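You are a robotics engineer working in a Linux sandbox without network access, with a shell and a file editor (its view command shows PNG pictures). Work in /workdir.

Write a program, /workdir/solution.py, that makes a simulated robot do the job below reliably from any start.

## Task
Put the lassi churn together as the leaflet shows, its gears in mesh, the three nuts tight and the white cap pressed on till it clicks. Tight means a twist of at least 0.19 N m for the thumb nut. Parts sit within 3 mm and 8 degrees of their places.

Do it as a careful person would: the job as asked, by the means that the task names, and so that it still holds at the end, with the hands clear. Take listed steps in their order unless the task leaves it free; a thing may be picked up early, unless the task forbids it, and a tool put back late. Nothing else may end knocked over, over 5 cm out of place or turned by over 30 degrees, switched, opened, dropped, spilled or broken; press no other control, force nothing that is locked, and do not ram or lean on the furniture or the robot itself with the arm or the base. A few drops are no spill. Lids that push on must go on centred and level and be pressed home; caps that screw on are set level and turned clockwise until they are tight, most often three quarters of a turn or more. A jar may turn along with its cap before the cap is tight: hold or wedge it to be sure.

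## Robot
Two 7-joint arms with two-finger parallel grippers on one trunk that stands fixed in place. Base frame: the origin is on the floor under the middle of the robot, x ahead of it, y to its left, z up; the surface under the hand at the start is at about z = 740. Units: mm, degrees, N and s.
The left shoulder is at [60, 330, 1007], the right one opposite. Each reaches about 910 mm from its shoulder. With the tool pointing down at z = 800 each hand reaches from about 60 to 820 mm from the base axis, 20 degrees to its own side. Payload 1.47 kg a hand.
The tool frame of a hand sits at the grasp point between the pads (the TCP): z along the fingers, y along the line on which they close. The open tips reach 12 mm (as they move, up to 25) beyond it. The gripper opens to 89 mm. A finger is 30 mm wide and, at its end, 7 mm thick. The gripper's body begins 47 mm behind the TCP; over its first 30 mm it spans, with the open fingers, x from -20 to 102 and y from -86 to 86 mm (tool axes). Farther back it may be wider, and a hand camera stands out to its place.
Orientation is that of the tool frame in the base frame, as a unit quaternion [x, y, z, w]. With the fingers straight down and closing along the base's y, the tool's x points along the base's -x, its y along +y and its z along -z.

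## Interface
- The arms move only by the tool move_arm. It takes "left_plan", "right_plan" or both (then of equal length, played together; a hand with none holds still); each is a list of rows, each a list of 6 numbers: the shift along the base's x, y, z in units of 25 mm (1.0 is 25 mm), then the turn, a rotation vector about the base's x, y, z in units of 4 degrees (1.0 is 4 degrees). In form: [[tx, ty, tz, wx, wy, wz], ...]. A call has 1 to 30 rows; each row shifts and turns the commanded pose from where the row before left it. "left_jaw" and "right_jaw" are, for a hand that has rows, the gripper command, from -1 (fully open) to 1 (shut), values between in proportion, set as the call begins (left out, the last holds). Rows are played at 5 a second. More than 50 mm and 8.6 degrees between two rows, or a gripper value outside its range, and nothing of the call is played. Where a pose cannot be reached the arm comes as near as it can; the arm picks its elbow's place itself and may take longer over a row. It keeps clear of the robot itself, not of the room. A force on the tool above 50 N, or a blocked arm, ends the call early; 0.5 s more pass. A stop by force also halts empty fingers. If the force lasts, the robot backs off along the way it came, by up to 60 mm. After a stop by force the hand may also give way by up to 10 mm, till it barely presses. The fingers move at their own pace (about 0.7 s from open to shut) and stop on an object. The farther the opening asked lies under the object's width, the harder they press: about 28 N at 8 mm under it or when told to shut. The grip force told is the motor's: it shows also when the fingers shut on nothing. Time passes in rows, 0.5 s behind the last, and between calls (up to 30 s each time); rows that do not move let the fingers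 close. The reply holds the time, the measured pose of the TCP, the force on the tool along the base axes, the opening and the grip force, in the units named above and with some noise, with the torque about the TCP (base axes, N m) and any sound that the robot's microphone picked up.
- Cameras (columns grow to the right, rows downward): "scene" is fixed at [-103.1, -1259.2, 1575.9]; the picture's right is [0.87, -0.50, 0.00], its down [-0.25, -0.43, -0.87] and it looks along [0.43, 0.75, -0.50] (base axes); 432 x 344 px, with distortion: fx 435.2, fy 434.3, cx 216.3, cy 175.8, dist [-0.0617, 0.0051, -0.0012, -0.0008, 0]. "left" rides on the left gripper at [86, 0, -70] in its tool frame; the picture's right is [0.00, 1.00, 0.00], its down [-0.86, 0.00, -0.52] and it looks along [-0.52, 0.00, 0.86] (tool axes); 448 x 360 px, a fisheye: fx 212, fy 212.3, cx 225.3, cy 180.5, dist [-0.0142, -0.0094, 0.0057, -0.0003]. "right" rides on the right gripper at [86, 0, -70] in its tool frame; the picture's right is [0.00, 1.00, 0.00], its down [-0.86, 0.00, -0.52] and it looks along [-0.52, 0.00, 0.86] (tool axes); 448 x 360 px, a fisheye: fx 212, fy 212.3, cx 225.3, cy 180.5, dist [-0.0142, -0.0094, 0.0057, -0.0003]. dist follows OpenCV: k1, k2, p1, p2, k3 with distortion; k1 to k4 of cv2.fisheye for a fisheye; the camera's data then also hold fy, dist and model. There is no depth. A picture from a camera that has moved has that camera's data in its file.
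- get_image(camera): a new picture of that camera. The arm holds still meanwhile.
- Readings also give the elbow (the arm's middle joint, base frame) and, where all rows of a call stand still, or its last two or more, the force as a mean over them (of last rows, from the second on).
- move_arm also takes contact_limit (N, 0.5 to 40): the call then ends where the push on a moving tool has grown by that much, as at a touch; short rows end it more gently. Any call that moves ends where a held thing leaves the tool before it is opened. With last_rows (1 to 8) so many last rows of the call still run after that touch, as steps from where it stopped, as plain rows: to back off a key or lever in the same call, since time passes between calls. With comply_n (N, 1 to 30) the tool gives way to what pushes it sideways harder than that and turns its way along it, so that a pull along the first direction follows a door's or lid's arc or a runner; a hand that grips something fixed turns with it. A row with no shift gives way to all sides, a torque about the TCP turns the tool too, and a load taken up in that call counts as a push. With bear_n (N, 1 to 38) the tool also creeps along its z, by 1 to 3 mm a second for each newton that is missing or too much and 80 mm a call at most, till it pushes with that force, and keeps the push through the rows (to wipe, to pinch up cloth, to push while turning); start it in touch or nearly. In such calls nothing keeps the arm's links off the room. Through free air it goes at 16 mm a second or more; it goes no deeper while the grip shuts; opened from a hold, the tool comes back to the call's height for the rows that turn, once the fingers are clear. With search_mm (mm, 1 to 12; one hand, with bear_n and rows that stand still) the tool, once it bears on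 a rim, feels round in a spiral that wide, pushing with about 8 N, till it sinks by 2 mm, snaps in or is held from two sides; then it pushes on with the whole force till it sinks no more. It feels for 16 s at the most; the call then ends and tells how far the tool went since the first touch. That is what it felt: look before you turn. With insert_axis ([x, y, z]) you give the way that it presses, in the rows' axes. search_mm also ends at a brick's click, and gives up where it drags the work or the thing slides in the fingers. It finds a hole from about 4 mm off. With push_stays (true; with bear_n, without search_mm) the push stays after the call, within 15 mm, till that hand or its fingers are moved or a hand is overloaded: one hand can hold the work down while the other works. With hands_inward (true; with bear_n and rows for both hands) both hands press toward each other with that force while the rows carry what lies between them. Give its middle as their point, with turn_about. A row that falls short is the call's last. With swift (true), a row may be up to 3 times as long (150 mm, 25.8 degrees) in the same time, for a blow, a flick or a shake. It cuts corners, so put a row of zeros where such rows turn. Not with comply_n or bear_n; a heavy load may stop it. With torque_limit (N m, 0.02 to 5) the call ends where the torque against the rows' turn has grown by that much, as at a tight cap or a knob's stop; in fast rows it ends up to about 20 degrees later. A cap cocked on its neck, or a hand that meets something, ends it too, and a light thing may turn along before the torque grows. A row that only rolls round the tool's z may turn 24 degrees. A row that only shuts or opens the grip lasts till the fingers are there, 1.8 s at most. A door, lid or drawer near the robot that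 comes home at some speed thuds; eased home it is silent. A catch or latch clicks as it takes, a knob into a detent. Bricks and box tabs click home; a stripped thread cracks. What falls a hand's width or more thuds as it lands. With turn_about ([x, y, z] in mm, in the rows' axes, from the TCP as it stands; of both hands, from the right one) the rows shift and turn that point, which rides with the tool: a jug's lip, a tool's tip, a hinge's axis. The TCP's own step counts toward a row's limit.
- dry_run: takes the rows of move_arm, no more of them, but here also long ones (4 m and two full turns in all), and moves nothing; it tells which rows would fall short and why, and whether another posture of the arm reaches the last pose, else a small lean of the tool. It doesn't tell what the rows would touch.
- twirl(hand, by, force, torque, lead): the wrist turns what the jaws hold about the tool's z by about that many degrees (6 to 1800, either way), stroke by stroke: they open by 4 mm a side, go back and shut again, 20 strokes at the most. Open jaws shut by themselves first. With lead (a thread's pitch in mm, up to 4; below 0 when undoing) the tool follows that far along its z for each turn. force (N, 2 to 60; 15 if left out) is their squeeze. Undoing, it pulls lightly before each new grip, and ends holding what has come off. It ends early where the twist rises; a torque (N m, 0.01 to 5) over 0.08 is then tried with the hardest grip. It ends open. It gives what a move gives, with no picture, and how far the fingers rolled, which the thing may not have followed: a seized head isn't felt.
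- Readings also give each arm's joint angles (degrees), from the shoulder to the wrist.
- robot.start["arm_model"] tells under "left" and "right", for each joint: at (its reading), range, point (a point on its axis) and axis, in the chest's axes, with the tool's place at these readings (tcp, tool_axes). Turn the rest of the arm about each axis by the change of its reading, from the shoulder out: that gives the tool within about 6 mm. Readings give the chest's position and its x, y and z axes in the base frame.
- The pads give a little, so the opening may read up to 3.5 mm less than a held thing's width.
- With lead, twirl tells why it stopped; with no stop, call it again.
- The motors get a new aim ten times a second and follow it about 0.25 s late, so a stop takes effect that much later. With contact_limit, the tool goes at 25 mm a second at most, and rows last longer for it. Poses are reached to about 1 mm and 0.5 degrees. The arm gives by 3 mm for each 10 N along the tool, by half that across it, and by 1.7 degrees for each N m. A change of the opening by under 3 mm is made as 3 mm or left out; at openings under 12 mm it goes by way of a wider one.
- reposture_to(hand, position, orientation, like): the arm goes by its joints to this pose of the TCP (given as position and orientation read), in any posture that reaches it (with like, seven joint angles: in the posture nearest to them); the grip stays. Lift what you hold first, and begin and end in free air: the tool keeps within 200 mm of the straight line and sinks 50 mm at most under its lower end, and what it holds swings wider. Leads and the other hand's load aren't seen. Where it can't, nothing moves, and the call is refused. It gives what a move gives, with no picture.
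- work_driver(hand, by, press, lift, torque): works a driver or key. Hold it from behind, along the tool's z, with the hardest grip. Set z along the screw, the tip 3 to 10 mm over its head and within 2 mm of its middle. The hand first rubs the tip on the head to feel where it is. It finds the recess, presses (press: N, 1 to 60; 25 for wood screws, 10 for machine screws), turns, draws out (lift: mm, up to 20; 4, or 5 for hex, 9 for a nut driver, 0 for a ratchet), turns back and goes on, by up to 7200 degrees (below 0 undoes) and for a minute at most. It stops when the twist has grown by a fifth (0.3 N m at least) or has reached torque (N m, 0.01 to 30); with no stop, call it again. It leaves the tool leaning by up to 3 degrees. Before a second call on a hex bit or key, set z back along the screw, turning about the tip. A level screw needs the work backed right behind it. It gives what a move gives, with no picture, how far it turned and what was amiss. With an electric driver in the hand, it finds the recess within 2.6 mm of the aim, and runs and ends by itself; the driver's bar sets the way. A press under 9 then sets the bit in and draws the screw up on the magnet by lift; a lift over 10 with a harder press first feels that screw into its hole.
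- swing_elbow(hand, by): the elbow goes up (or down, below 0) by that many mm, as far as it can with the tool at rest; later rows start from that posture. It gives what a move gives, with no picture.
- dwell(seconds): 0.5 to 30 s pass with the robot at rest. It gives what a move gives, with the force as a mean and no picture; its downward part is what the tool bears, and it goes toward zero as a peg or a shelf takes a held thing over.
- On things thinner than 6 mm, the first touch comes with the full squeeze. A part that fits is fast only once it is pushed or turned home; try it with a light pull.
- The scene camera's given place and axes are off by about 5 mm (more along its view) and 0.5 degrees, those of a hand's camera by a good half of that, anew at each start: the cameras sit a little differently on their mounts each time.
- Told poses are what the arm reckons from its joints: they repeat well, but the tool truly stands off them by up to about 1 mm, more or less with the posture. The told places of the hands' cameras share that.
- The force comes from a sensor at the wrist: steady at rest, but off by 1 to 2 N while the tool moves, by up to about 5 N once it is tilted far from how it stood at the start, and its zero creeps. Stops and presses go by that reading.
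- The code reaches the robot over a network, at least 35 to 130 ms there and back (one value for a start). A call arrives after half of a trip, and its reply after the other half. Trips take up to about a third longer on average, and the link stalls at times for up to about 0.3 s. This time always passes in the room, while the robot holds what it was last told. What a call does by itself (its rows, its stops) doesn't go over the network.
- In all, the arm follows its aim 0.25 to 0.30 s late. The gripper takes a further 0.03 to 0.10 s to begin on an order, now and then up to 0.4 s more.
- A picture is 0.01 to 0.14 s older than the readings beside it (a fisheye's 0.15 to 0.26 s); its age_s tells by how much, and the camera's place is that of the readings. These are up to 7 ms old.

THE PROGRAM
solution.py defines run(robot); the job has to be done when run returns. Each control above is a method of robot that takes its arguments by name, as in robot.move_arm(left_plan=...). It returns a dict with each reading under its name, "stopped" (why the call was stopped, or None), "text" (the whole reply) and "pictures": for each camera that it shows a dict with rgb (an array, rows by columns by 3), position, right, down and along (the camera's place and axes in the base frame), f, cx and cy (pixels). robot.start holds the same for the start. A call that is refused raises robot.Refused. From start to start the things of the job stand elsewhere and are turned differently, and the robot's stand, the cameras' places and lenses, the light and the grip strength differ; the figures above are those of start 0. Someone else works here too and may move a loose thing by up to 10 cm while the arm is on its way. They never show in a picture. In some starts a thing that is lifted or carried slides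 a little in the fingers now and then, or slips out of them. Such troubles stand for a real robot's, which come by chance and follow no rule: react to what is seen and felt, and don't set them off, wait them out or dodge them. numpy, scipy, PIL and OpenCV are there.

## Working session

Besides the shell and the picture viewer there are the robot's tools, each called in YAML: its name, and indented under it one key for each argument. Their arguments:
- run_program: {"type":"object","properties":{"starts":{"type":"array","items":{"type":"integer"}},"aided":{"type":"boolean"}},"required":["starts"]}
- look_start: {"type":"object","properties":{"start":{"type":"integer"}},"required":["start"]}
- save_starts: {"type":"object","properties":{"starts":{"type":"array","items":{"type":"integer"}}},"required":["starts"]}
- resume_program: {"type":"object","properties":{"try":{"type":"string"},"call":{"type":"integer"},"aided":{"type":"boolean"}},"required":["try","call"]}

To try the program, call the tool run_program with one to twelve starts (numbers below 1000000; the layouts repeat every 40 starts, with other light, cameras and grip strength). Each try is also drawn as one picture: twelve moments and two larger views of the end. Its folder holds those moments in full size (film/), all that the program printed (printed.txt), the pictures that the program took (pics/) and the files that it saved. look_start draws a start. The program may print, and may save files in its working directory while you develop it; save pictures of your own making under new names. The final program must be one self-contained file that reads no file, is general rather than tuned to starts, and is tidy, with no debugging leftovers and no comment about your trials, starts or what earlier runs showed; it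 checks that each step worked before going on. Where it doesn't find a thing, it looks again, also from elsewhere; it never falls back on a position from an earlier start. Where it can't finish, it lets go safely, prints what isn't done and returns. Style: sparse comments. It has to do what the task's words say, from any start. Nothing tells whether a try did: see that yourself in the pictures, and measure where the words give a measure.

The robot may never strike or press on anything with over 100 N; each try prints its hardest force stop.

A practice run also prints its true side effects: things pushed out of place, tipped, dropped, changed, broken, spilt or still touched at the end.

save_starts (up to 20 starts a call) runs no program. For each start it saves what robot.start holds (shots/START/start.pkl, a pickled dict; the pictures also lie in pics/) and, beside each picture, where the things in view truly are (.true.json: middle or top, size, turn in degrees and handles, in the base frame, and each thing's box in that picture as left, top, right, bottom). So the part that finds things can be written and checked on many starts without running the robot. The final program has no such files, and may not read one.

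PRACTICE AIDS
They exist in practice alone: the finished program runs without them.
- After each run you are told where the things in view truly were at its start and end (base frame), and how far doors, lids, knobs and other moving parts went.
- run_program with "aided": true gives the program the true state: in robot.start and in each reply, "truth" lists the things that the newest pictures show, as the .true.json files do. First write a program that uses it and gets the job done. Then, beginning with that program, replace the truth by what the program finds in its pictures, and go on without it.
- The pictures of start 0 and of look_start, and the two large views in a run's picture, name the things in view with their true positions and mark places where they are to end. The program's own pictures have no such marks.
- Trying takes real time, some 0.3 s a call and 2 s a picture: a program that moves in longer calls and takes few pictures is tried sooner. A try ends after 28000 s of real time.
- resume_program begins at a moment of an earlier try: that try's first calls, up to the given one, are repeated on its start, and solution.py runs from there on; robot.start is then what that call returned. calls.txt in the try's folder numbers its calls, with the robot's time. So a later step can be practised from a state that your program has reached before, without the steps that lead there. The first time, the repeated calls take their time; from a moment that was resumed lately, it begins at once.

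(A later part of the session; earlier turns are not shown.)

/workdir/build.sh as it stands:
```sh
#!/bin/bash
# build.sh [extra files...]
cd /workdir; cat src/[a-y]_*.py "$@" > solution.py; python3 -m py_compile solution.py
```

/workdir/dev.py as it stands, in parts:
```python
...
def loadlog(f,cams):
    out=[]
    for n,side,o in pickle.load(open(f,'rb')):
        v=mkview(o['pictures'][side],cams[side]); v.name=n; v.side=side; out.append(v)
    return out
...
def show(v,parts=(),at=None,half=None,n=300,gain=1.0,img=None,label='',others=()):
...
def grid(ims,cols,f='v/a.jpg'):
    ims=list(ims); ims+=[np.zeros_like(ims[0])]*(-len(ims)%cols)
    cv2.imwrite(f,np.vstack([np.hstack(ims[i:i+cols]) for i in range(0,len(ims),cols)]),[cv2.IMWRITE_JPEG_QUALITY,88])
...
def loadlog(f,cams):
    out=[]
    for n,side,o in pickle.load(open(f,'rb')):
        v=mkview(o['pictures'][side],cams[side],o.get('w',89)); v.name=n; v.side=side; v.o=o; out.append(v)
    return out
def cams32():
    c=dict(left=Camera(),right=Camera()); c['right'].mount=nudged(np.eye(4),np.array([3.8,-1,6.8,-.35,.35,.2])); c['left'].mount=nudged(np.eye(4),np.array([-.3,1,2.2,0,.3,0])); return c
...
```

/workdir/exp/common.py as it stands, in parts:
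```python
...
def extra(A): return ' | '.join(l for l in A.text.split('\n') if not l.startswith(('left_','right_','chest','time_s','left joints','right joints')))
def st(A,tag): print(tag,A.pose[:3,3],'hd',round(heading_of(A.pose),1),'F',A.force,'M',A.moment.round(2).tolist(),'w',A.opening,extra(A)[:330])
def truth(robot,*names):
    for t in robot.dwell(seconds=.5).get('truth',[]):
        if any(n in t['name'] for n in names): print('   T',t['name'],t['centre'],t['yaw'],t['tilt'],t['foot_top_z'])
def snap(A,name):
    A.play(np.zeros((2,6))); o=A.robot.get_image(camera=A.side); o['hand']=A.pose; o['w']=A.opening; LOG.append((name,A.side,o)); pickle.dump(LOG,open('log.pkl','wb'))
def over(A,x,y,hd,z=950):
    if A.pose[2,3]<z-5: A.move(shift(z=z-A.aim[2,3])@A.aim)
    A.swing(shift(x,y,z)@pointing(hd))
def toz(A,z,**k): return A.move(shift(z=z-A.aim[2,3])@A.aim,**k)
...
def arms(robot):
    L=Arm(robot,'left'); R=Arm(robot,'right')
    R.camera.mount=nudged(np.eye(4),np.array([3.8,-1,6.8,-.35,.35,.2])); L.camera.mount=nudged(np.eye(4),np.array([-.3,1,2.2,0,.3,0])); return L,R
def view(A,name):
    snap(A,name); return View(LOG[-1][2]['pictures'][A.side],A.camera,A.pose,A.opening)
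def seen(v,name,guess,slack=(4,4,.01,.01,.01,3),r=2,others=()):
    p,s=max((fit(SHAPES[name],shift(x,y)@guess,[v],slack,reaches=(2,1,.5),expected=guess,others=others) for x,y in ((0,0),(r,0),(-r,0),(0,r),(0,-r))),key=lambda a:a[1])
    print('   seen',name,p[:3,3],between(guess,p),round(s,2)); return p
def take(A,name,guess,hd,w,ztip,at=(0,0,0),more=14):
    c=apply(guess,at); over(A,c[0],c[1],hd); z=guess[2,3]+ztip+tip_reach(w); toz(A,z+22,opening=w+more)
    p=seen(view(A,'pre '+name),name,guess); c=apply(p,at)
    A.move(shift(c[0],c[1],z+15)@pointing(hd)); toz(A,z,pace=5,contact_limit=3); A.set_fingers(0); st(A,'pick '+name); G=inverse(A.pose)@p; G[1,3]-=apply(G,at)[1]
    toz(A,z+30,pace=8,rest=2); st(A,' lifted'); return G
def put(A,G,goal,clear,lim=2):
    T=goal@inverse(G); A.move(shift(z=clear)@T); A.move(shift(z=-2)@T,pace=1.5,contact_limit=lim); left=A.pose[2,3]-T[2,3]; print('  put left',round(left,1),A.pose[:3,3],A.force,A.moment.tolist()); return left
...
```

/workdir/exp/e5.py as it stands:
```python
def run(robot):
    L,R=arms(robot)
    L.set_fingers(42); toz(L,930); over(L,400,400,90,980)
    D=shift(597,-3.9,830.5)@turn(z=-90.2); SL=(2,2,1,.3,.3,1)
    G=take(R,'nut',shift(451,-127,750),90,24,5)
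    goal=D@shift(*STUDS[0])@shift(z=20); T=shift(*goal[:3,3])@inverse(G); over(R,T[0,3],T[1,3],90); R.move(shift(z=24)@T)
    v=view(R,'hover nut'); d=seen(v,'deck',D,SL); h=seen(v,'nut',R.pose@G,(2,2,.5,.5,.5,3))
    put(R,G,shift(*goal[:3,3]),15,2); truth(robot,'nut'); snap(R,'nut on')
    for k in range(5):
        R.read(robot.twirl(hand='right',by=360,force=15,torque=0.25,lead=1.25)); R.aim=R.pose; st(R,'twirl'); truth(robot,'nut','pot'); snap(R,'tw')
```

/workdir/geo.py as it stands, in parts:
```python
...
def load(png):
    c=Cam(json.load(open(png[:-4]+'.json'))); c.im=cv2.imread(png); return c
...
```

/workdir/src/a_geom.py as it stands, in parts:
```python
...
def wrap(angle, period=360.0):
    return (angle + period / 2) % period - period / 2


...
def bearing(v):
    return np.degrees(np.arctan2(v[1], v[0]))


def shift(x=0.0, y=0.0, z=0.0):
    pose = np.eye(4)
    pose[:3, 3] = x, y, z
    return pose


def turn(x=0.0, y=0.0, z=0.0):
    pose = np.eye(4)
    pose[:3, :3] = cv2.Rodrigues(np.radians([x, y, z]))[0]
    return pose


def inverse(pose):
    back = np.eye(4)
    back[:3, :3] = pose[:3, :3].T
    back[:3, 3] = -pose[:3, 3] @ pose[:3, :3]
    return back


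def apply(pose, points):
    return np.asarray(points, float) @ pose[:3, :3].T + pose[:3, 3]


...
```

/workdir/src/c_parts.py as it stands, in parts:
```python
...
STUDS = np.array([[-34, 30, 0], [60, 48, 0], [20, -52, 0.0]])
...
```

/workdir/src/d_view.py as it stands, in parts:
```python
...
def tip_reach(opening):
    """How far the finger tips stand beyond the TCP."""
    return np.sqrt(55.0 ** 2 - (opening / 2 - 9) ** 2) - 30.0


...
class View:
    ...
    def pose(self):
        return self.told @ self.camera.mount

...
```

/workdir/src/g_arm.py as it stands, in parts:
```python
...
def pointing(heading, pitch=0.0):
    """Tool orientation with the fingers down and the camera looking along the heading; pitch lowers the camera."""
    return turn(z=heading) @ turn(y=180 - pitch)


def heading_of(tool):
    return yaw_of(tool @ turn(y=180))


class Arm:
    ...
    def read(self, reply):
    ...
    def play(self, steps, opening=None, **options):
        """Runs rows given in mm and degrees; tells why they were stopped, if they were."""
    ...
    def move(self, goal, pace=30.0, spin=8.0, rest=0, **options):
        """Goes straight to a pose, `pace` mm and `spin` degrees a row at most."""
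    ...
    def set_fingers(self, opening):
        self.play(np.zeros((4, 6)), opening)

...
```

resume_program:
  try: "runs/012_start32"
  call: 292
  aided: true

```text
start 32: the program ran to its end; ended at 628 s after 42 calls; force stops 0; side effects: none; picture: runs/013_start32/film.png
truly, at the start (base frame, mm): churn pot middle [597.0, -2.0, 788.0], turned -90.0 degrees; whisk shaft middle [660.0, -170.0, 801.0], turned -90.0 degrees; whisk star middle [731.0, -275.0, 747.0], turned 44.0 degrees; whisk star middle [735.0, -386.0, 747.0], turned 145.0 degrees; whisk sleeve middle [394.0, -230.0, 758.0], turned -9.0 degrees; gear deck middle [601.0, 314.0, 772.0], turned -91.0 degrees; small gear middle [500.0, -168.0, 757.0], turned 83.0 degrees; middle gear middle [580.0, -250.0, 757.0], turned -90.0 degrees; large gear middle [573.0, -319.0, 776.0], turned -86.0 degrees; cover spacer middle [481.0, -244.0, 758.0], turned 23.0 degrees; cover spacer middle [510.0, -379.0, 758.0], turned 82.0 degrees; cover spacer middle [403.0, -380.0, 758.0], turned 90.0 degrees; gear cover middle [398.0, 340.0, 765.0], turned -120.0 degrees; churn crank middle [413.0, 56.0, 756.0], turned 83.0 degrees; thumb nut middle [386.0, -120.0, 749.0], turned -72.0 degrees; thumb nut middle [448.0, -127.0, 757.0], turned -116.0 degrees
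truly, at the end (base frame, mm): churn pot middle [598.0, -3.0, 788.0], turned -90.0 degrees; whisk shaft middle [598.0, -3.0, 795.0], turned -93.0 degrees; gear deck middle [597.0, -3.0, 841.0], turned -90.0 degrees; small gear middle [597.0, -3.0, 837.0], turned 87.0 degrees; middle gear middle [626.0, -19.0, 837.0], turned -82.0 degrees; large gear middle [597.0, -54.0, 856.0], turned -90.0 degrees; cover spacer middle [627.0, 31.0, 838.0], turned 23.0 degrees; cover spacer middle [645.0, -63.0, 838.0], turned 81.0 degrees; cover spacer middle [545.0, -23.0, 838.0], turned 88.0 degrees; gear cover middle [595.0, -17.0, 854.0], turned -90.0 degrees; churn crank middle [413.0, 56.0, 756.0], turned 83.0 degrees; thumb nut middle [386.0, -121.0, 749.0], turned -71.0 degrees; thumb nut middle [627.0, 31.0, 858.0], turned -115.0 degrees; thumb nut middle [454.0, -407.0, 757.0], turned 67.0 degrees; crank cap middle [474.0, -318.0, 758.0], turned 166.0 degrees; churn leaflet middle [858.0, 22.0, 873.0], turned -86.0 degrees
   seen nut [ 450.4 -127.2  750. ] [-0.6 -0.2  0.   0.  -0.  -0. ] 0.67
pick nut [ 450.7 -127.1  780.9] hd 90.2 F [-0.3 -0.4  0.1] M [0.06, -0.01, 0.0] w 25.0 
 lifted [ 450.3 -127.   810.5] hd 90.2 F [-0.1 -0.3 -0.6] M [0.05, 0.0, 0.0] w 25.0 
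   seen deck [597.5  -4.2 830.7] [ 0.5 -0.3  0.2  0.3 -0.1 -0.1] 0.51
   seen nut [626.6  30.4 874.9] [-0.4  0.2  0.1  0.1 -0.  -0.2] 0.74
  put left 9.1 [627.   29.6 890.5] [-0.5 -0.3 -2.9] [0.09, -0.08, -0.01]
   T thumb nut [386.0, -121.0, 749.0] -71.0 22 [736.0, 762.0]
   T thumb nut [627.0, 30.0, 868.0] -116.0 1 [861.0, 875.0]
   T thumb nut [454.0, -407.0, 757.0] 67.0 0 [750.0, 764.0]
twirl [628.1  29.2 890.9] hd 90.4 F [-0.3 -0.1 -0.1] M [0.02, -0.03, 0.0] w 37.8 fingers rolled: 360.0 | strokes: 3
   T churn pot [598.0, -3.0, 788.0] -90.0 0 [740.0, 837.0]
   T thumb nut [386.0, -121.0, 749.0] -71.0 22 [736.0, 762.0]
   T thumb nut [628.0, 30.0, 863.0] -115.0 0 [856.0, 870.0]
   T thumb nut [454.0, -407.0, 757.0] 67.0 0 [750.0, 764.0]
twirl [627.4  29.2 890. ] hd 90.4 F [-0.2  0.  -0.4] M [-0.01, -0.03, 0.01] w 37.8 fingers rolled: 360.0 | strokes: 3
   T churn pot [598.0, -3.0, 788.0] -90.0 0 [740.0, 837.0]
   T thumb nut [386.0, -121.0, 749.0] -71.0 22 [736.0, 762.0]
   T thumb nut [627.0, 30.0, 862.0] -114.0 0 [855.0, 869.0]
   T thumb nut [454.0, -407.0, 757.0] 67.0 0 [750.0, 764.0]
twirl [628.   29.7 889.2] hd 90.3 F [-0.2  0.   0.1] M [0.0, -0.03, 0.01] w 37.8 fingers rolled: 360.0 | strokes: 3
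   T churn pot [598.0, -3.0, 788.0] -90.0 0 [740.0, 837.0]
   T thumb nut [386.0, -121.0, 749.0] -71.0 22 [736.0, 762.0]
   T thumb nut [628.0, 31.0, 861.0] -112.0 0 [854.0, 868.0]
   T thumb nut [454.0, -407.0, 757.0] 67.0 0 [750.0, 764.0]
twirl [626.8  29.1 887.6] hd -96.8 F [-0.1 -0.1  0.2] M [0.02, -0.01, 0.01] w 37.1 fingers rolled: 360.0 | strokes: 5
   T churn pot [598.0, -3.0, 788.0] -90.0 0 [740.0, 837.0]
   T thumb nut [386.0, -121.0, 749.0] -71.0 22 [736.0, 762.0]
   T thumb nut [627.0, 31.0, 859.0] -110.0 0 [852.0, 866.0]
   T thumb nut [454.0, -407.0, 757.0] 67.0 0 [750.0, 764.0]
twirl [627.7  29.7 887.1] hd 83.1 F [ 0.  -0.4 -0.2] M [0.05, 0.01, 0.01] w 36.8 fingers rolled: 360.0 | strokes: 3
   T churn pot [598.0, -3.0, 788.0] -90.0 0 [740.0, 837.0]
   T thumb nut [386.0, -121.0, 749.0] -71.0 22 [736.0, 762.0]
   T thumb nut [627.0, 31.0, 858.0] -115.0 0 [851.0, 865.0]
   T thumb nut [454.0, -407.0, 757.0] 67.0 0 [750.0, 764.0]
```

```bash
cd /workdir && grep -n twirl -B1 runs/013_start32/calls.txt; tail -1 runs/013_start32/calls.txt; python3 - <<'E'
import pickle
s=pickle.load(open('shots/32/start.pkl','rb')); print(s['arm_model']['right']['range'])
E
cat > exp/e6.py <<'E'
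def run(robot):
    L,R=arms(robot)
    print(R.joints)
    for k in range(2):
        R.read(robot.twirl(hand='right',by=720,force=15,torque=0.3,lead=1.25)); R.aim=R.pose; st(R,'twirl'); print(R.joints); truth(robot,'nut','pot')
    D=shift(597,-3.5,830.5)@turn(z=-90.2); SL=(2,2,1,.3,.3,1)
    G=take(R,'nut',shift(454,-407,750),90,24,5)
    goal=D@shift(*STUDS[1])@shift(z=20); T=shift(*goal[:3,3])@inverse(G); over(R,T[0,3],T[1,3],90); R.move(shift(z=24)@T)
    v=view(R,'hover nut'); d=seen(v,'deck',D,SL); h=seen(v,'nut',R.pose@G,(2,2,.5,.5,.5,3)); G=inverse(R.pose)@h
    goal=shift(*apply(d,STUDS[1])[:2],850)
    if put(R,G,goal,15,2)>9: R.play(np.zeros((3,6)),bear_n=4,search_mm=3); st(R,'search')
    truth(robot,'nut'); snap(R,'nut on')
    c=R.pose[:3,3].copy(); out=bearing(c-R.shoulder)
    def roll(a,step=24,**k):
        n=int(np.ceil(abs(a)/step)); return R.play([[0,0,k.pop('dz',0)/n,0,0,a/n]]*n,**k)
    R.set_fingers(36); roll((out-25-90)%360); st(R,'back'); print(R.joints)
    for k in range(9):
        R.set_fingers(0); st(R,'shut'); s=roll(-310,torque_limit=0.12); st(R,'rolled'); print(R.joints)
        if s: break
        R.set_fingers(36); roll(310); R.move(shift(z=-1.08)@R.aim)
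    truth(robot,'nut','pot')
E
./build.sh exp/common.py exp/e6.py
```

```text
314-314 471.4 s get_image
315:315 498.3 s twirl
--
318-318 500.4 s get_image
319:319 527.3 s twirl
--
322-322 529.4 s get_image
323:323 556.6 s twirl
--
326-326 558.7 s get_image
327:327 603.9 s twirl
--
330-330 606.0 s get_image
331:331 625.8 s twirl
334 627.9 s get_image
[[-175.0, 175.0], [-116.0, 118.0], [-175.0, 175.0], [-3.0, 181.0], [-175.0, 175.0], [-95.0, 178.0], [-175.0, 175.0]]
```

resume_program:
  try: "runs/013_start32"
  call: 334
  aided: true

```text
start 32: the program ran to its end; ended at 741 s after 59 calls; force stops 0; side effects: churn nut is still touched; picture: runs/014_start32/film.png
truly, at the start (base frame, mm): churn pot middle [597.0, -2.0, 788.0], turned -90.0 degrees; whisk shaft middle [660.0, -170.0, 801.0], turned -90.0 degrees; whisk star middle [731.0, -275.0, 747.0], turned 44.0 degrees; whisk star middle [735.0, -386.0, 747.0], turned 145.0 degrees; whisk sleeve middle [394.0, -230.0, 758.0], turned -9.0 degrees; gear deck middle [601.0, 314.0, 772.0], turned -91.0 degrees; small gear middle [500.0, -168.0, 757.0], turned 83.0 degrees; middle gear middle [580.0, -250.0, 757.0], turned -90.0 degrees; large gear middle [573.0, -319.0, 776.0], turned -86.0 degrees; cover spacer middle [481.0, -244.0, 758.0], turned 23.0 degrees; cover spacer middle [510.0, -379.0, 758.0], turned 82.0 degrees; cover spacer middle [403.0, -380.0, 758.0], turned 90.0 degrees; gear cover middle [398.0, 340.0, 765.0], turned -120.0 degrees; churn crank middle [413.0, 56.0, 756.0], turned 83.0 degrees; thumb nut middle [386.0, -120.0, 749.0], turned -72.0 degrees; thumb nut middle [448.0, -127.0, 757.0], turned -116.0 degrees
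truly, at the end (base frame, mm): churn pot middle [598.0, -3.0, 788.0], turned -90.0 degrees; whisk shaft middle [598.0, -3.0, 795.0], turned -94.0 degrees; gear deck middle [598.0, -4.0, 841.0], turned -90.0 degrees; small gear middle [597.0, -4.0, 837.0], turned 86.0 degrees; middle gear middle [626.0, -20.0, 837.0], turned -82.0 degrees; large gear middle [598.0, -55.0, 856.0], turned -90.0 degrees; cover spacer middle [628.0, 30.0, 838.0], turned 23.0 degrees; cover spacer middle [646.0, -64.0, 838.0], turned 81.0 degrees; cover spacer middle [546.0, -24.0, 838.0], turned 88.0 degrees; gear cover middle [596.0, -18.0, 854.0], turned -90.0 degrees; churn crank middle [413.0, 56.0, 756.0], turned 83.0 degrees; thumb nut middle [386.0, -121.0, 749.0], turned -71.0 degrees; thumb nut middle [628.0, 30.0, 858.0], turned -114.0 degrees; thumb nut middle [646.0, -64.0, 857.0], turned 67.0 degrees; crank cap middle [474.0, -318.0, 758.0], turned 166.0 degrees; churn leaflet middle [858.0, 22.0, 873.0], turned -86.0 degrees
 0.2 -0.1 -0.2 -0.2] 0.73
  put left 11.2 [645.2 -64.7 890.7] [-0.1 -0.2 -0.5] [0.03, -0.02, 0.01]
search [646.  -63.8 886.9] hd 90.4 F [-0.4 -0.7  0.6] M [0.08, -0.01, -0.01] w 24.3 the right tool went since the first touch: [0.8, 1.1, -0.2] | stopped in row 3 (right hand): it sank and bears again, or is held from two sides; the commanded pose is now the measured one
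   T thumb nut [386.0, -121.0, 749.0] -71.0 22 [736.0, 762.0]
   T thumb nut [628.0, 31.0, 858.0] -114.0 0 [851.0, 865.0]
   T thumb nut [646.0, -63.0, 864.0] 72.0 0 [857.0, 871.0]
back [646.  -64.1 886.4] hd 0.1 F [-0.3  0.1 -0.2] M [-0.01, -0.03, 0.01] w 35.5 
[  -5.4   47.7   46.7   74.4  -34.3   71.9 -138.1]
shut [646.1 -64.1 886.7] hd 0.0 F [-0.5 -0.1 -0.1] M [-0.02, -0.03, 0.0] w 24.3 
rolled [646.3 -63.7 886. ] hd 50.0 F [-1.7 -1.2 -0.2] M [0.02, -0.06, 0.0] w 24.3 
[ 29.2  38.9  -6.8  75.6   4.5  65.9 152. ]
shut [646.3 -63.5 886.4] hd -0.1 F [-0.8 -0.7  1.8] M [0.01, -0.01, 0.02] w 25.0 
rolled [646.4 -63.5 885.5] hd 49.7 F [-0.1 -0.1 -0.1] M [0.02, -0.02, 0.02] w 25.0 
[ 29.4  38.9  -7.2  75.6   5.   65.8 152. ]
shut [646.4 -63.7 884.2] hd -0.0 F [ 0.1 -0.3  0.1] M [0.02, 0.0, 0.01] w 25.0 
rolled [646.3 -63.8 884.2] hd 49.9 F [-0.4  0.1 -0.2] M [-0.05, -0.07, 0.0] w 25.0 
[ 30.2  38.9  -8.3  75.9   5.5  65.5 151.6]
shut [646.2 -63.5 883. ] hd -0.3 F [-0.5 -0.6  0. ] M [-0.01, -0.05, 0.02] w 24.3 
rolled [646.2 -63.4 882.7] hd 49.6 F [ 0.  -0.2 -0.1] M [-0.03, -0.05, 0.02] w 24.3 
[ 30.7  39.1  -9.   75.8   6.1  65.6 151.6]
shut [646.1 -63.7 882.1] hd -0.1 F [-0.5 -0.5  0. ] M [-0.03, -0.03, 0.02] w 25.0 
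rolled [646.2 -63.7 881.2] hd 49.7 F [-0.4 -0.6 -0.2] M [0.06, -0.07, -0.01] w 25.0 
[ 29.4  39.1  -7.1  75.9   4.8  65.3 152.1]
shut [646.5 -63.8 881.2] hd 0.0 F [-0.1 -0.2 -0.2] M [0.05, 0.0, 0.02] w 25.0 
rolled [646.4 -63.6 880.4] hd 49.7 F [-0.1  0.4 -0.2] M [-0.01, 0.0, 0.01] w 25.0 
[ 29.7  39.2  -7.7  76.1   5.4  65.1 151.8]
shut [646.8 -63.5 879.5] hd -0.2 F [-0.2 -1.2  0. ] M [0.0, 0.01, 0.02] w 24.3 
rolled [646.4 -63.5 878.9] hd 52.0 F [ 1.   0.5 -0.1] M [0.08, 0.01, -0.12] w 24.0 stopped in row 13 (right hand): the torque grew by the amount asked; the commanded pose is now the measured one
[ 29.9  39.5  -7.8  75.7   5.3  65.4 149.5]
   T churn pot [598.0, -3.0, 788.0] -90.0 0 [740.0, 837.0]
   T thumb nut [386.0, -121.0, 749.0] -71.0 22 [736.0, 762.0]
   T thumb nut [628.0, 30.0, 858.0] -114.0 0 [851.0, 865.0]
   T thumb nut [646.0, -64.0, 857.0] 67.0 0 [850.0, 864.0]
```

```bash
cd /workdir; head -c 1800 runs/014_start32/printed.txt; echo; sed -n 334,342p runs/014_start32/calls.txt; tail -14 runs/014_start32/calls.txt
```

```text
[ 39.8  46.3 -12.9  63.7  10.1  70.8 124.5]
twirl [628.   29.8 889.4] hd 83.1 F [-0.1 -0.4 -0.1] M [0.05, -0.01, 0.01] w 0.0 fingers rolled: 0.0 | strokes: 0 | stopped: the grip shut on nothing
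[ 39.8  46.3 -12.9  63.2  10.1  71.3 124.5]
   T churn pot [598.0, -3.0, 788.0] -90.0 0 [740.0, 837.0]
   T thumb nut [386.0, -121.0, 749.0] -71.0 22 [736.0, 762.0]
   T thumb nut [628.0, 31.0, 858.0] -114.0 0 [851.0, 865.0]
   T thumb nut [454.0, -407.0, 757.0] 67.0 0 [750.0, 764.0]
twirl [628.   30.1 890.2] hd 83.1 F [-0.2 -0.3 -0.3] M [0.05, -0.01, 0.0] w 0.0 fingers rolled: 0.0 | strokes: 0 | stopped: the jaws are shut, and hold nothing
[ 39.8  46.2 -12.9  63.2  10.1  71.2 124.5]
   T churn pot [598.0, -3.0, 788.0] -90.0 0 [740.0, 837.0]
   T thumb nut [386.0, -121.0, 749.0] -71.0 22 [736.0, 762.0]
   T thumb nut [628.0, 31.0, 858.0] -114.0 0 [851.0, 865.0]
   T thumb nut [454.0, -407.0, 757.0] 67.0 0 [750.0, 764.0]
   seen nut [ 453.5 -407.1  750. ] [-0.5 -0.1  0.   0.  -0.  -0.2] 0.63
pick nut [ 453.9 -407.4  779.7] hd 90.1 F [-0.3 -0.2  0.1] M [0.03, -0.04, 0.0] w 25.0 
 lifted [ 453.7 -407.2  810.4] hd 90.1 F [-0.2 -0.4 -0.6] M [0.05, -0.02, 0.0] w 25.0 
   seen deck [597.2  -3.6 831.1] [ 0.2 -0.1  0.6  0.2 -0.1 -0.2] 0.54
   seen nut [643.7 -63.9 874.9] [-0.7  0.4  0.2 -0.1 -0.2 -0.2] 0.73
  put left 11.2 [645.2 -64.7 890.7] [-0.1 -0.2 -0.5] [0.03, -0.02, 0.01]
search [646.  -63.8 886.9] hd 90.4 F [-0.4 -0.7  0.6] M [0.08, -0.01, -0.01] w 24.3 the right tool went since the first touch: [0.8, 1.1, -0.2] | stopped in row 3 (right hand): it sank and bears again, or is held from two sides; the commanded pose is now the measured one
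   T thumb nut [386.0, -121.0, 749.0] -71.0 22 [736.0, 762.0]
   T thumb nut [628.0, 31.0, 858.0] -114.0 0 [851.0, 865.0]
   T thumb nut [646.0, 
334 627.9 s get_image
335 629.9 s twirl
336 631.0 s dwell
337 633.1 s twirl
338 634.1 s dwell
339 635.1 s move_arm
340 637.4 s reposture_to
341 639.0 s move_arm
342 640.0 s move_arm
380 713.4 s move_arm
381 715.0 s move_arm
382 718.2 s move_arm
383 719.8 s move_arm
384 723.0 s move_arm
385 723.8 s move_arm
386 725.4 s move_arm
387 729.0 s move_arm
388 730.6 s move_arm
389 733.8 s move_arm
390 734.6 s move_arm
391 736.2 s move_arm
392 740.1 s move_arm
393 741.1 s dwell
```

```bash
cd /workdir
cat > exp/e7.py <<'E'
def run(robot):
    L,R=arms(robot)
    def roll(a,step=24,**k):
        n=int(np.ceil(abs(a)/step)); return R.play([[0,0,0,0,0,a/n]]*n,**k)
    R.set_fingers(36); roll(130); R.set_fingers(0); R.play(np.zeros((4,6))); st(R,'shut')
    for k in range(14):
        R.play([[0,0,0,0,0,-3]]+[[0]*6]*4); print(round(heading_of(R.pose),1),R.moment[2],R.force,R.opening)
    truth(robot,'nut','pot','deck')
    R.set_fingers(36); toz(R,950); over(R,400,-450,90,980)
    over(L,410,20,83.6); toz(L,800,opening=40); C=shift(410,20,742.3)@turn(z=83.6)@turn(y=6.6); v=view(L,'pre crank')
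    for k in 0,1: C=seen(v,'crank',C,(4,4,2,4,4,4))
    T=C@shift(z=3.5+tip_reach(21))@pointing(0); L.move(shift(z=20)@T); L.move(T,pace=4,contact_limit=3); L.set_fingers(0); st(L,'crank'); G=inverse(L.pose)@C; toz(L,900,pace=15)
    g=shift(597.6,-54.6,830)@turn(z=-90); goal=g@shift(z=30)@turn(z=-90); T=goal@inverse(G); over(L,T[0,3],T[1,3],heading_of(T),970); L.move(shift(z=30)@T)
    v=view(L,'hover crank'); g=seen(v,'large gear',g,(2,2,.5,.5,.5,3)); G=inverse(L.pose)@seen(v,'crank',L.pose@G,(2,2,2,3,3,3)); truth(robot,'crank','large')
    goal=g@shift(z=30)@turn(z=-90)
    if put(L,G,goal,25,3)>1.5: L.play(np.zeros((3,6)),bear_n=4,search_mm=3); st(L,'search')
    L.set_fingers(36); toz(L,940); snap(L,'crank on'); truth(robot,'crank','large'); over(L,400,400,90,980)
    G=take(R,'cap',shift(474,-318,750),90,17,6); goal=g@shift(z=42); T=shift(*goal[:3,3])@inverse(G); over(R,T[0,3],T[1,3],90,970); R.move(shift(z=18)@T)
    v=view(R,'hover cap'); g=seen(v,'large gear',g,(2,2,.5,.5,.5,3)); G=inverse(R.pose)@seen(v,'cap',R.pose@G,(2,2,1,1,1,3))
    put(R,G,shift(*apply(g,[0,0,42])),13,2); truth(robot,'crank','large')
    for k in range(16):
        R.play([[0,0,-1,0,0,0]]+[[0]*6]*3); st(R,'press')
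        if R.force[2]>30: break
    truth(robot,'crank','large'); R.set_fingers(30); toz(R,950); snap(R,'cap on')
E
./build.sh exp/common.py exp/e7.py
```

```text
(no output)
```

resume_program:
  try: "runs/014_start32"
  call: 393
  aided: true

```text
start 32: the program ran to its end; ended at 859 s after 84 calls; force stops 0; side effects: none; picture: runs/015_start32/film.png
truly, at the start (base frame, mm): churn pot middle [597.0, -2.0, 788.0], turned -90.0 degrees; whisk shaft middle [660.0, -170.0, 801.0], turned -90.0 degrees; whisk star middle [731.0, -275.0, 747.0], turned 44.0 degrees; whisk star middle [735.0, -386.0, 747.0], turned 145.0 degrees; whisk sleeve middle [394.0, -230.0, 758.0], turned -9.0 degrees; gear deck middle [601.0, 314.0, 772.0], turned -91.0 degrees; small gear middle [500.0, -168.0, 757.0], turned 83.0 degrees; middle gear middle [580.0, -250.0, 757.0], turned -90.0 degrees; large gear middle [573.0, -319.0, 776.0], turned -86.0 degrees; cover spacer middle [481.0, -244.0, 758.0], turned 23.0 degrees; cover spacer middle [510.0, -379.0, 758.0], turned 82.0 degrees; cover spacer middle [403.0, -380.0, 758.0], turned 90.0 degrees; gear cover middle [398.0, 340.0, 765.0], turned -120.0 degrees; churn crank middle [413.0, 56.0, 756.0], turned 83.0 degrees; thumb nut middle [386.0, -120.0, 749.0], turned -72.0 degrees; thumb nut middle [448.0, -127.0, 757.0], turned -116.0 degrees
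truly, at the end (base frame, mm): churn pot middle [598.0, -3.0, 788.0], turned -90.0 degrees; gear deck middle [599.0, -3.0, 841.0], turned -90.0 degrees; small gear middle [598.0, -3.0, 837.0], turned 87.0 degrees; middle gear middle [627.0, -19.0, 837.0], turned -82.0 degrees; large gear middle [599.0, -53.0, 856.0], turned -90.0 degrees; cover spacer middle [629.0, 31.0, 838.0], turned 23.0 degrees; cover spacer middle [646.0, -63.0, 838.0], turned 81.0 degrees; cover spacer middle [547.0, -22.0, 838.0], turned 88.0 degrees; gear cover middle [597.0, -16.0, 854.0], turned -91.0 degrees; churn crank middle [564.0, -54.0, 881.0], turned 180.0 degrees; thumb nut middle [386.0, -121.0, 749.0], turned -71.0 degrees; thumb nut middle [629.0, 31.0, 858.0], turned -114.0 degrees; thumb nut middle [646.0, -63.0, 857.0], turned 60.0 degrees; crank cap middle [599.0, -53.0, 883.0], turned 166.0 degrees; deck board middle [529.0, 315.0, 749.0], turned -91.0 degrees; churn leaflet middle [858.0, 22.0, 873.0], turned -86.0 degrees
, 0.2, -8.6] | stopped in row 3 (left hand): it sank and bears again, or is held from two sides; the commanded pose is now the measured one
   T large gear [598.0, -54.0, 856.0] -91.0 0 [830.0, 881.0]
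   T churn crank [562.0, -54.0, 883.0] 179.0 12 [855.0, 911.0]
   T crank cap [474.0, -318.0, 758.0] 166.0 0 [750.0, 765.0]
   seen cap [ 473.3 -318.7  750. ] [-0.7 -0.7  0.  -0.  -0.  -0.1] 0.48
pick cap [ 473.3 -318.6  781.4] hd 90.0 F [-0.3 -0.1 -0.3] M [0.01, -0.03, 0.02] w 17.9 
 lifted [ 473.4 -318.9  810.8] hd 90.0 F [-0.1 -0.1 -0.3] M [0.02, -0.02, 0.01] w 17.9 
   seen large gear [597.9 -53.8 830.1] [ 1.5 -0.7  0.   0.1 -0.3 -0.4] 0.37
   seen cap [596.3 -53.7 891.2] [-0.5 -1.1  0.8  0.   0.2  0.1] 0.53
  put left 9.8 [599.  -52.3 912.5] [-0.2 -0.1  0. ] [-0.01, -0.03, 0.01]
   T large gear [598.0, -54.0, 856.0] -91.0 0 [830.0, 881.0]
   T churn crank [562.0, -54.0, 881.0] 179.0 10 [854.0, 907.0]
   T crank cap [599.0, -52.0, 889.0] 166.0 0 [881.0, 897.0]
press [599.1 -52.4 912.4] hd 90.0 F [-0.5 -0.5  1.9] M [-0.01, -0.03, 0.01] w 17.9 
press [598.9 -52.5 911.9] hd 90.0 F [-0.5 -0.8  2.3] M [0.02, -0.03, 0.02] w 17.9 
press [598.8 -52.8 911.6] hd 90.0 F [-1.3 -1.4  3.7] M [0.0, -0.01, 0.01] w 17.9 
press [598.7 -53.5 911. ] hd 90.0 F [-1.9 -1.9  4.8] M [-0.03, 0.03, 0.01] w 17.9 
press [598.4 -52.8 907.9] hd 90.0 F [-0.8 -1.5  0. ] M [-0.05, -0.01, 0.01] w 17.9 
press [598.4 -53.1 907.5] hd 90.0 F [-0.7 -1.3  1.6] M [-0.07, -0.03, 0.02] w 17.9 
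press [598.7 -53.1 907.5] hd 90.0 F [-2.3 -2.8  3.7] M [-0.09, 0.03, 0.02] w 17.9 
press [598.6 -53.4 907.4] hd 90.0 F [-1.9 -2.2  4.6] M [-0.07, 0.05, 0.01] w 17.9 
press [598.6 -53.3 907.4] hd 90.0 F [-2.4 -3.5  6.3] M [-0.12, 0.05, 0.02] w 17.9 
press [598.6 -53.3 907.4] hd 90.0 F [-2.5 -3.5  6.4] M [-0.11, 0.04, 0.01] w 17.9 
press [598.7 -53.3 907.3] hd 89.9 F [-3.8 -4.4  9.1] M [-0.14, 0.08, 0.02] w 17.9 
press [598.8 -53.4 907.3] hd 89.9 F [-4.4 -4.8 10.5] M [-0.14, 0.09, 0.01] w 17.9 
press [598.9 -53.4 907.2] hd 89.9 F [-4.3 -4.8 10.4] M [-0.14, 0.08, 0.02] w 17.9 
press [599.  -53.4 907.2] hd 89.9 F [-5.1 -5.1 12. ] M [-0.17, 0.11, 0.02] w 17.9 
press [599.  -53.4 907.1] hd 89.9 F [-5.8 -5.5 13.3] M [-0.16, 0.13, 0.02] w 17.9 
press [599.  -53.5 906.3] hd 89.9 F [-6.5 -5.8 14.2] M [-0.19, 0.21, 0.02] w 17.9 heard: snap
   T large gear [599.0, -53.0, 856.0] -90.0 0 [830.0, 882.0]
   T churn crank [564.0, -53.0, 881.0] 180.0 2 [861.0, 901.0]
   T crank cap [599.0, -53.0, 883.0] 166.0 1 [875.0, 890.0]
```

```bash
cd /workdir && head -c 2300 runs/015_start32/printed.txt; echo; tail -1 runs/015_start32/calls.txt;  cat > /tmp/a.py <<'E'
exec(open('dev.py').read())
V=loadlog('runs/015_start32/log.pkl',cams32())
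print([(i,v.name) for i,v in enumerate(V)])
ims=[show(v,(),(590,-45,865) if i else (410,40,750),65,440,1.3,label=v.name) for i,v in enumerate(V)]
grid(ims,3)
E
python3 /tmp/a.py
```

```text
shut [646.4 -64.  879.3] hd -177.6 F [ 0.4 -0.7 -0.2] M [-0.03, -0.06, 0.03] w 25.0 
179.7 0.07 [-0.5 -0.5 -0.1] 25.0
176.2 -0.01 [-0.2 -0.2 -0.1] 24.3
173.5 0.09 [-0.7 -0.5 -0.3] 24.3
170.7 0.15 [-0.9 -2.2  0.1] 24.0
167.5 0.17 [-0.4 -1.   0.1] 24.3
164.4 0.18 [-0.1 -1.  -0.1] 24.3
161.9 0.18 [-0.2 -0.5 -0.2] 24.3
158.8 0.19 [-0.5 -0.3 -0.3] 25.0
155.6 0.19 [-1.1 -2.6 -0.1] 25.0
152.6 0.17 [-0.5 -2.8 -0.1] 25.0
149.3 0.14 [-1.2 -2.7  0. ] 25.0
146.5 0.13 [-0.4 -0.6 -0.4] 25.0
143.6 0.09 [-0.7 -0.4 -0.3] 25.0
140.2 0.03 [ 0.  -0.5 -0.1] 25.0
   T churn pot [598.0, -3.0, 788.0] -90.0 0 [740.0, 837.0]
   T gear deck [598.0, -3.0, 841.0] -91.0 0 [819.0, 863.0]
   T thumb nut [386.0, -121.0, 749.0] -71.0 22 [736.0, 762.0]
   T thumb nut [628.0, 31.0, 858.0] -114.0 0 [851.0, 865.0]
   T thumb nut [645.0, -63.0, 857.0] 60.0 0 [850.0, 864.0]
   seen crank [409.9  23.1 740. ] [-0.1  3.1 -2.3  0.6 -1.5  0. ] 0.64
   seen crank [410.   23.8 739.2] [ 0.1  0.6 -0.8  0.4 -0.4 -0. ] 0.63
crank [409.5  26.8 767.3] hd 83.5 F [-0.7  0.4 -1. ] M [-0.09, -0.12, 0.03] w 20.8 
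   seen large gear [596.4 -53.1 830.1] [-1.2  1.5  0.1 -0.2  0.2 -0. ] 0.24
   seen crank [596.  -54.2 889.7] [-1.8  0.3 -0.4 -1.6 -0.7 -0.7] 0.74
   T large gear [597.0, -54.0, 856.0] -91.0 0 [830.0, 881.0]
   T churn crank [565.0, -54.0, 910.0] 179.0 1 [890.0, 930.0]
   T crank cap [474.0, -318.0, 758.0] 166.0 0 [750.0, 765.0]
  put left 19.5 [598.6 -54.1 908.2] [-0.8  0.5 -0.3] [-0.08, -0.12, 0.02]
search [596.9 -53.8 899.4] hd -179.4 F [-1.9  0.8 -0.6] M [-0.07, -0.11, 0.01] w 20.8 the left tool went since the first touch: [-1.9, 0.2, -8.6] | stopped in row 3 (left hand): it sank and bears again, or is held from two sides; the commanded pose is now the measured one
   T large gear [598.0, -54.0, 856.0] -91.0 0 [830.0, 881.0]
   T churn crank [562.0, -54.0, 883.0] 179.0 12 [855.0, 911.0]
   T crank cap [474.0, -318.0, 758.0] 166.0 0 [750.0, 765.0]
   seen cap [ 473.3 -318.7  750. ] [-0.7 -0.7  0.  -0.  -0.  -0.1] 0.48
pick cap [ 473.3 -318.6  781.4] hd 90.0 F [-0.3 -0.1 -0.3] M [0.01, -0.03, 0.02] w 17.9 
 lifted [ 473.4 -318.9  810.8] hd 90.0 F [-0.1 -0.1 -0.3] M [0.02, -0.02, 0.01] w 17.9 
   seen large gear [597.9 -53.8 830.1] [ 1.5 -0.7  0.   0.1 -0.3 -0.4] 0.37
   seen cap [596.3 -53.7 891.2] [-0.5 -
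477 859.1 s get_image
[(0, 'pre crank'), (1, 'hover crank'), (2, 'crank on'), (3, 'pre cap'), (4, 'hover cap'), (5, 'cap on')]
```

View /workdir/v/a.jpg

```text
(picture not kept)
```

```bash
cd /workdir
cat > exp/e8.py <<'E'
def run(robot):
    L,R=arms(robot)
    def roll(a,step=24,**k):
        n=int(np.ceil(abs(a)/step)); return R.play([[0,0,0,0,0,a/n]]*n,**k)
    def tr():
        o=robot.dwell(seconds=.5); return [(t['name'][-4:],t['yaw']) for t in o['truth'] if t['name'][-3:] in('pot','eck') or 'nut' in t['name'] and t['centre'][1]<-40 and t['centre'][2]>800],o['right_moment'][2],o['right_grip_force']
    for lim,step in (.15,3),(.2,3),(.25,3),(.3,3),(.35,3),(.4,3),(.5,6):
        R.set_fingers(36); roll(wrap(160-heading_of(R.pose))+1); R.set_fingers(0); R.play(np.zeros((3,6))); m0=R.moment[2]; h0=heading_of(R.pose)
        s=roll(-90,step,torque_limit=lim); print(lim,'m0',m0,'turned',round(wrap(heading_of(R.pose)-h0),1),'m',R.moment[2],R.force,R.opening,extra(R)[:70],tr())
    R.set_fingers(36); roll(wrap(160-heading_of(R.pose))+1)
    R.read(robot.twirl(hand='right',by=120,force=28,torque=0.3,lead=1.25)); R.aim=R.pose; st(R,'twirl'); print(tr())
E
./build.sh exp/common.py exp/e8.py
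```

```text
(no output)
```

resume_program:
  try: "runs/014_start32"
  call: 393
  aided: true

```text
start 32: the program ran to its end; ended at 836 s after 46 calls; force stops 0; side effects: none; picture: runs/016_start32/film.png
truly, at the start (base frame, mm): churn pot middle [597.0, -2.0, 788.0], turned -90.0 degrees; whisk shaft middle [660.0, -170.0, 801.0], turned -90.0 degrees; whisk star middle [731.0, -275.0, 747.0], turned 44.0 degrees; whisk star middle [735.0, -386.0, 747.0], turned 145.0 degrees; whisk sleeve middle [394.0, -230.0, 758.0], turned -9.0 degrees; gear deck middle [601.0, 314.0, 772.0], turned -91.0 degrees; small gear middle [500.0, -168.0, 757.0], turned 83.0 degrees; middle gear middle [580.0, -250.0, 757.0], turned -90.0 degrees; large gear middle [573.0, -319.0, 776.0], turned -86.0 degrees; cover spacer middle [481.0, -244.0, 758.0], turned 23.0 degrees; cover spacer middle [510.0, -379.0, 758.0], turned 82.0 degrees; cover spacer middle [403.0, -380.0, 758.0], turned 90.0 degrees; gear cover middle [398.0, 340.0, 765.0], turned -120.0 degrees; churn crank middle [413.0, 56.0, 756.0], turned 83.0 degrees; thumb nut middle [386.0, -120.0, 749.0], turned -72.0 degrees; thumb nut middle [448.0, -127.0, 757.0], turned -116.0 degrees
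truly, at the end (base frame, mm): churn pot middle [598.0, -3.0, 788.0], turned -90.0 degrees; whisk shaft middle [598.0, -3.0, 795.0], turned -94.0 degrees; gear deck middle [598.0, -3.0, 841.0], turned -91.0 degrees; small gear middle [598.0, -4.0, 837.0], turned 86.0 degrees; middle gear middle [626.0, -20.0, 837.0], turned -83.0 degrees; large gear middle [597.0, -54.0, 856.0], turned -91.0 degrees; cover spacer middle [629.0, 30.0, 838.0], turned 22.0 degrees; cover spacer middle [645.0, -64.0, 838.0], turned 80.0 degrees; cover spacer middle [546.0, -22.0, 838.0], turned 87.0 degrees; gear cover middle [596.0, -16.0, 854.0], turned -91.0 degrees; churn crank middle [413.0, 56.0, 756.0], turned 83.0 degrees; thumb nut middle [386.0, -121.0, 749.0], turned -71.0 degrees; thumb nut middle [628.0, 30.0, 858.0], turned -115.0 degrees; thumb nut middle [645.0, -64.0, 857.0], turned 56.0 degrees; crank cap middle [474.0, -318.0, 758.0], turned 166.0 degrees; churn leaflet middle [858.0, 22.0, 873.0], turned -86.0 degrees
0.15 m0 0.04 turned -2.0 m -0.1 [-0.1  0.   0. ] 25.0 stopped in row 3 (right hand): the torque grew by the amount asked; th ([(' pot', -90.0), ('deck', -90.0), (' nut', 67.0)], -0.05, 27.5)
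0.2 m0 0.03 turned -2.3 m -0.11 [-0.1  0.1 -0.3] 25.0 stopped in row 3 (right hand): the torque grew by the amount asked; th ([(' pot', -90.0), ('deck', -90.0), (' nut', 66.0)], -0.06, 28.1)
0.25 m0 0.04 turned -24.3 m -0.06 [ 0.4  0.2 -0.2] 24.3 stopped in row 9 (right hand): the torque grew by the amount asked; th ([(' pot', -90.0), ('deck', -90.0), (' nut', 64.0)], -0.03, 28.4)
0.3 m0 0.03 turned -89.7 m 0.25 [ 0.3  0.1 -0.2] 24.3  ([(' pot', -90.0), ('deck', -91.0), (' nut', 59.0)], 0.17, 27.8)
0.35 m0 0.03 turned -89.8 m 0.21 [ 0.4  1.2 -0.2] 24.3  ([(' pot', -90.0), ('deck', -91.0), (' nut', 58.0)], 0.15, 28.2)
0.4 m0 0.03 turned -89.9 m 0.19 [-0.7 -0.3 -0.1] 24.0  ([(' pot', -90.0), ('deck', -91.0), (' nut', 57.0)], 0.13, 28.1)
0.5 m0 -0.01 turned -89.7 m 0.19 [-0.3 -0.4 -0.2] 24.0  ([(' pot', -90.0), ('deck', -91.0), (' nut', 57.0)], 0.13, 27.9)
twirl [645.1 -63.8 879.2] hd 41.0 F [-0.2 -0.2  0. ] M [0.03, -0.02, 0.02] w 37.8 fingers rolled: 120.0 | strokes: 2
([(' pot', -90.0), ('deck', -91.0), (' nut', 56.0)], 0.02, 0.1)
```

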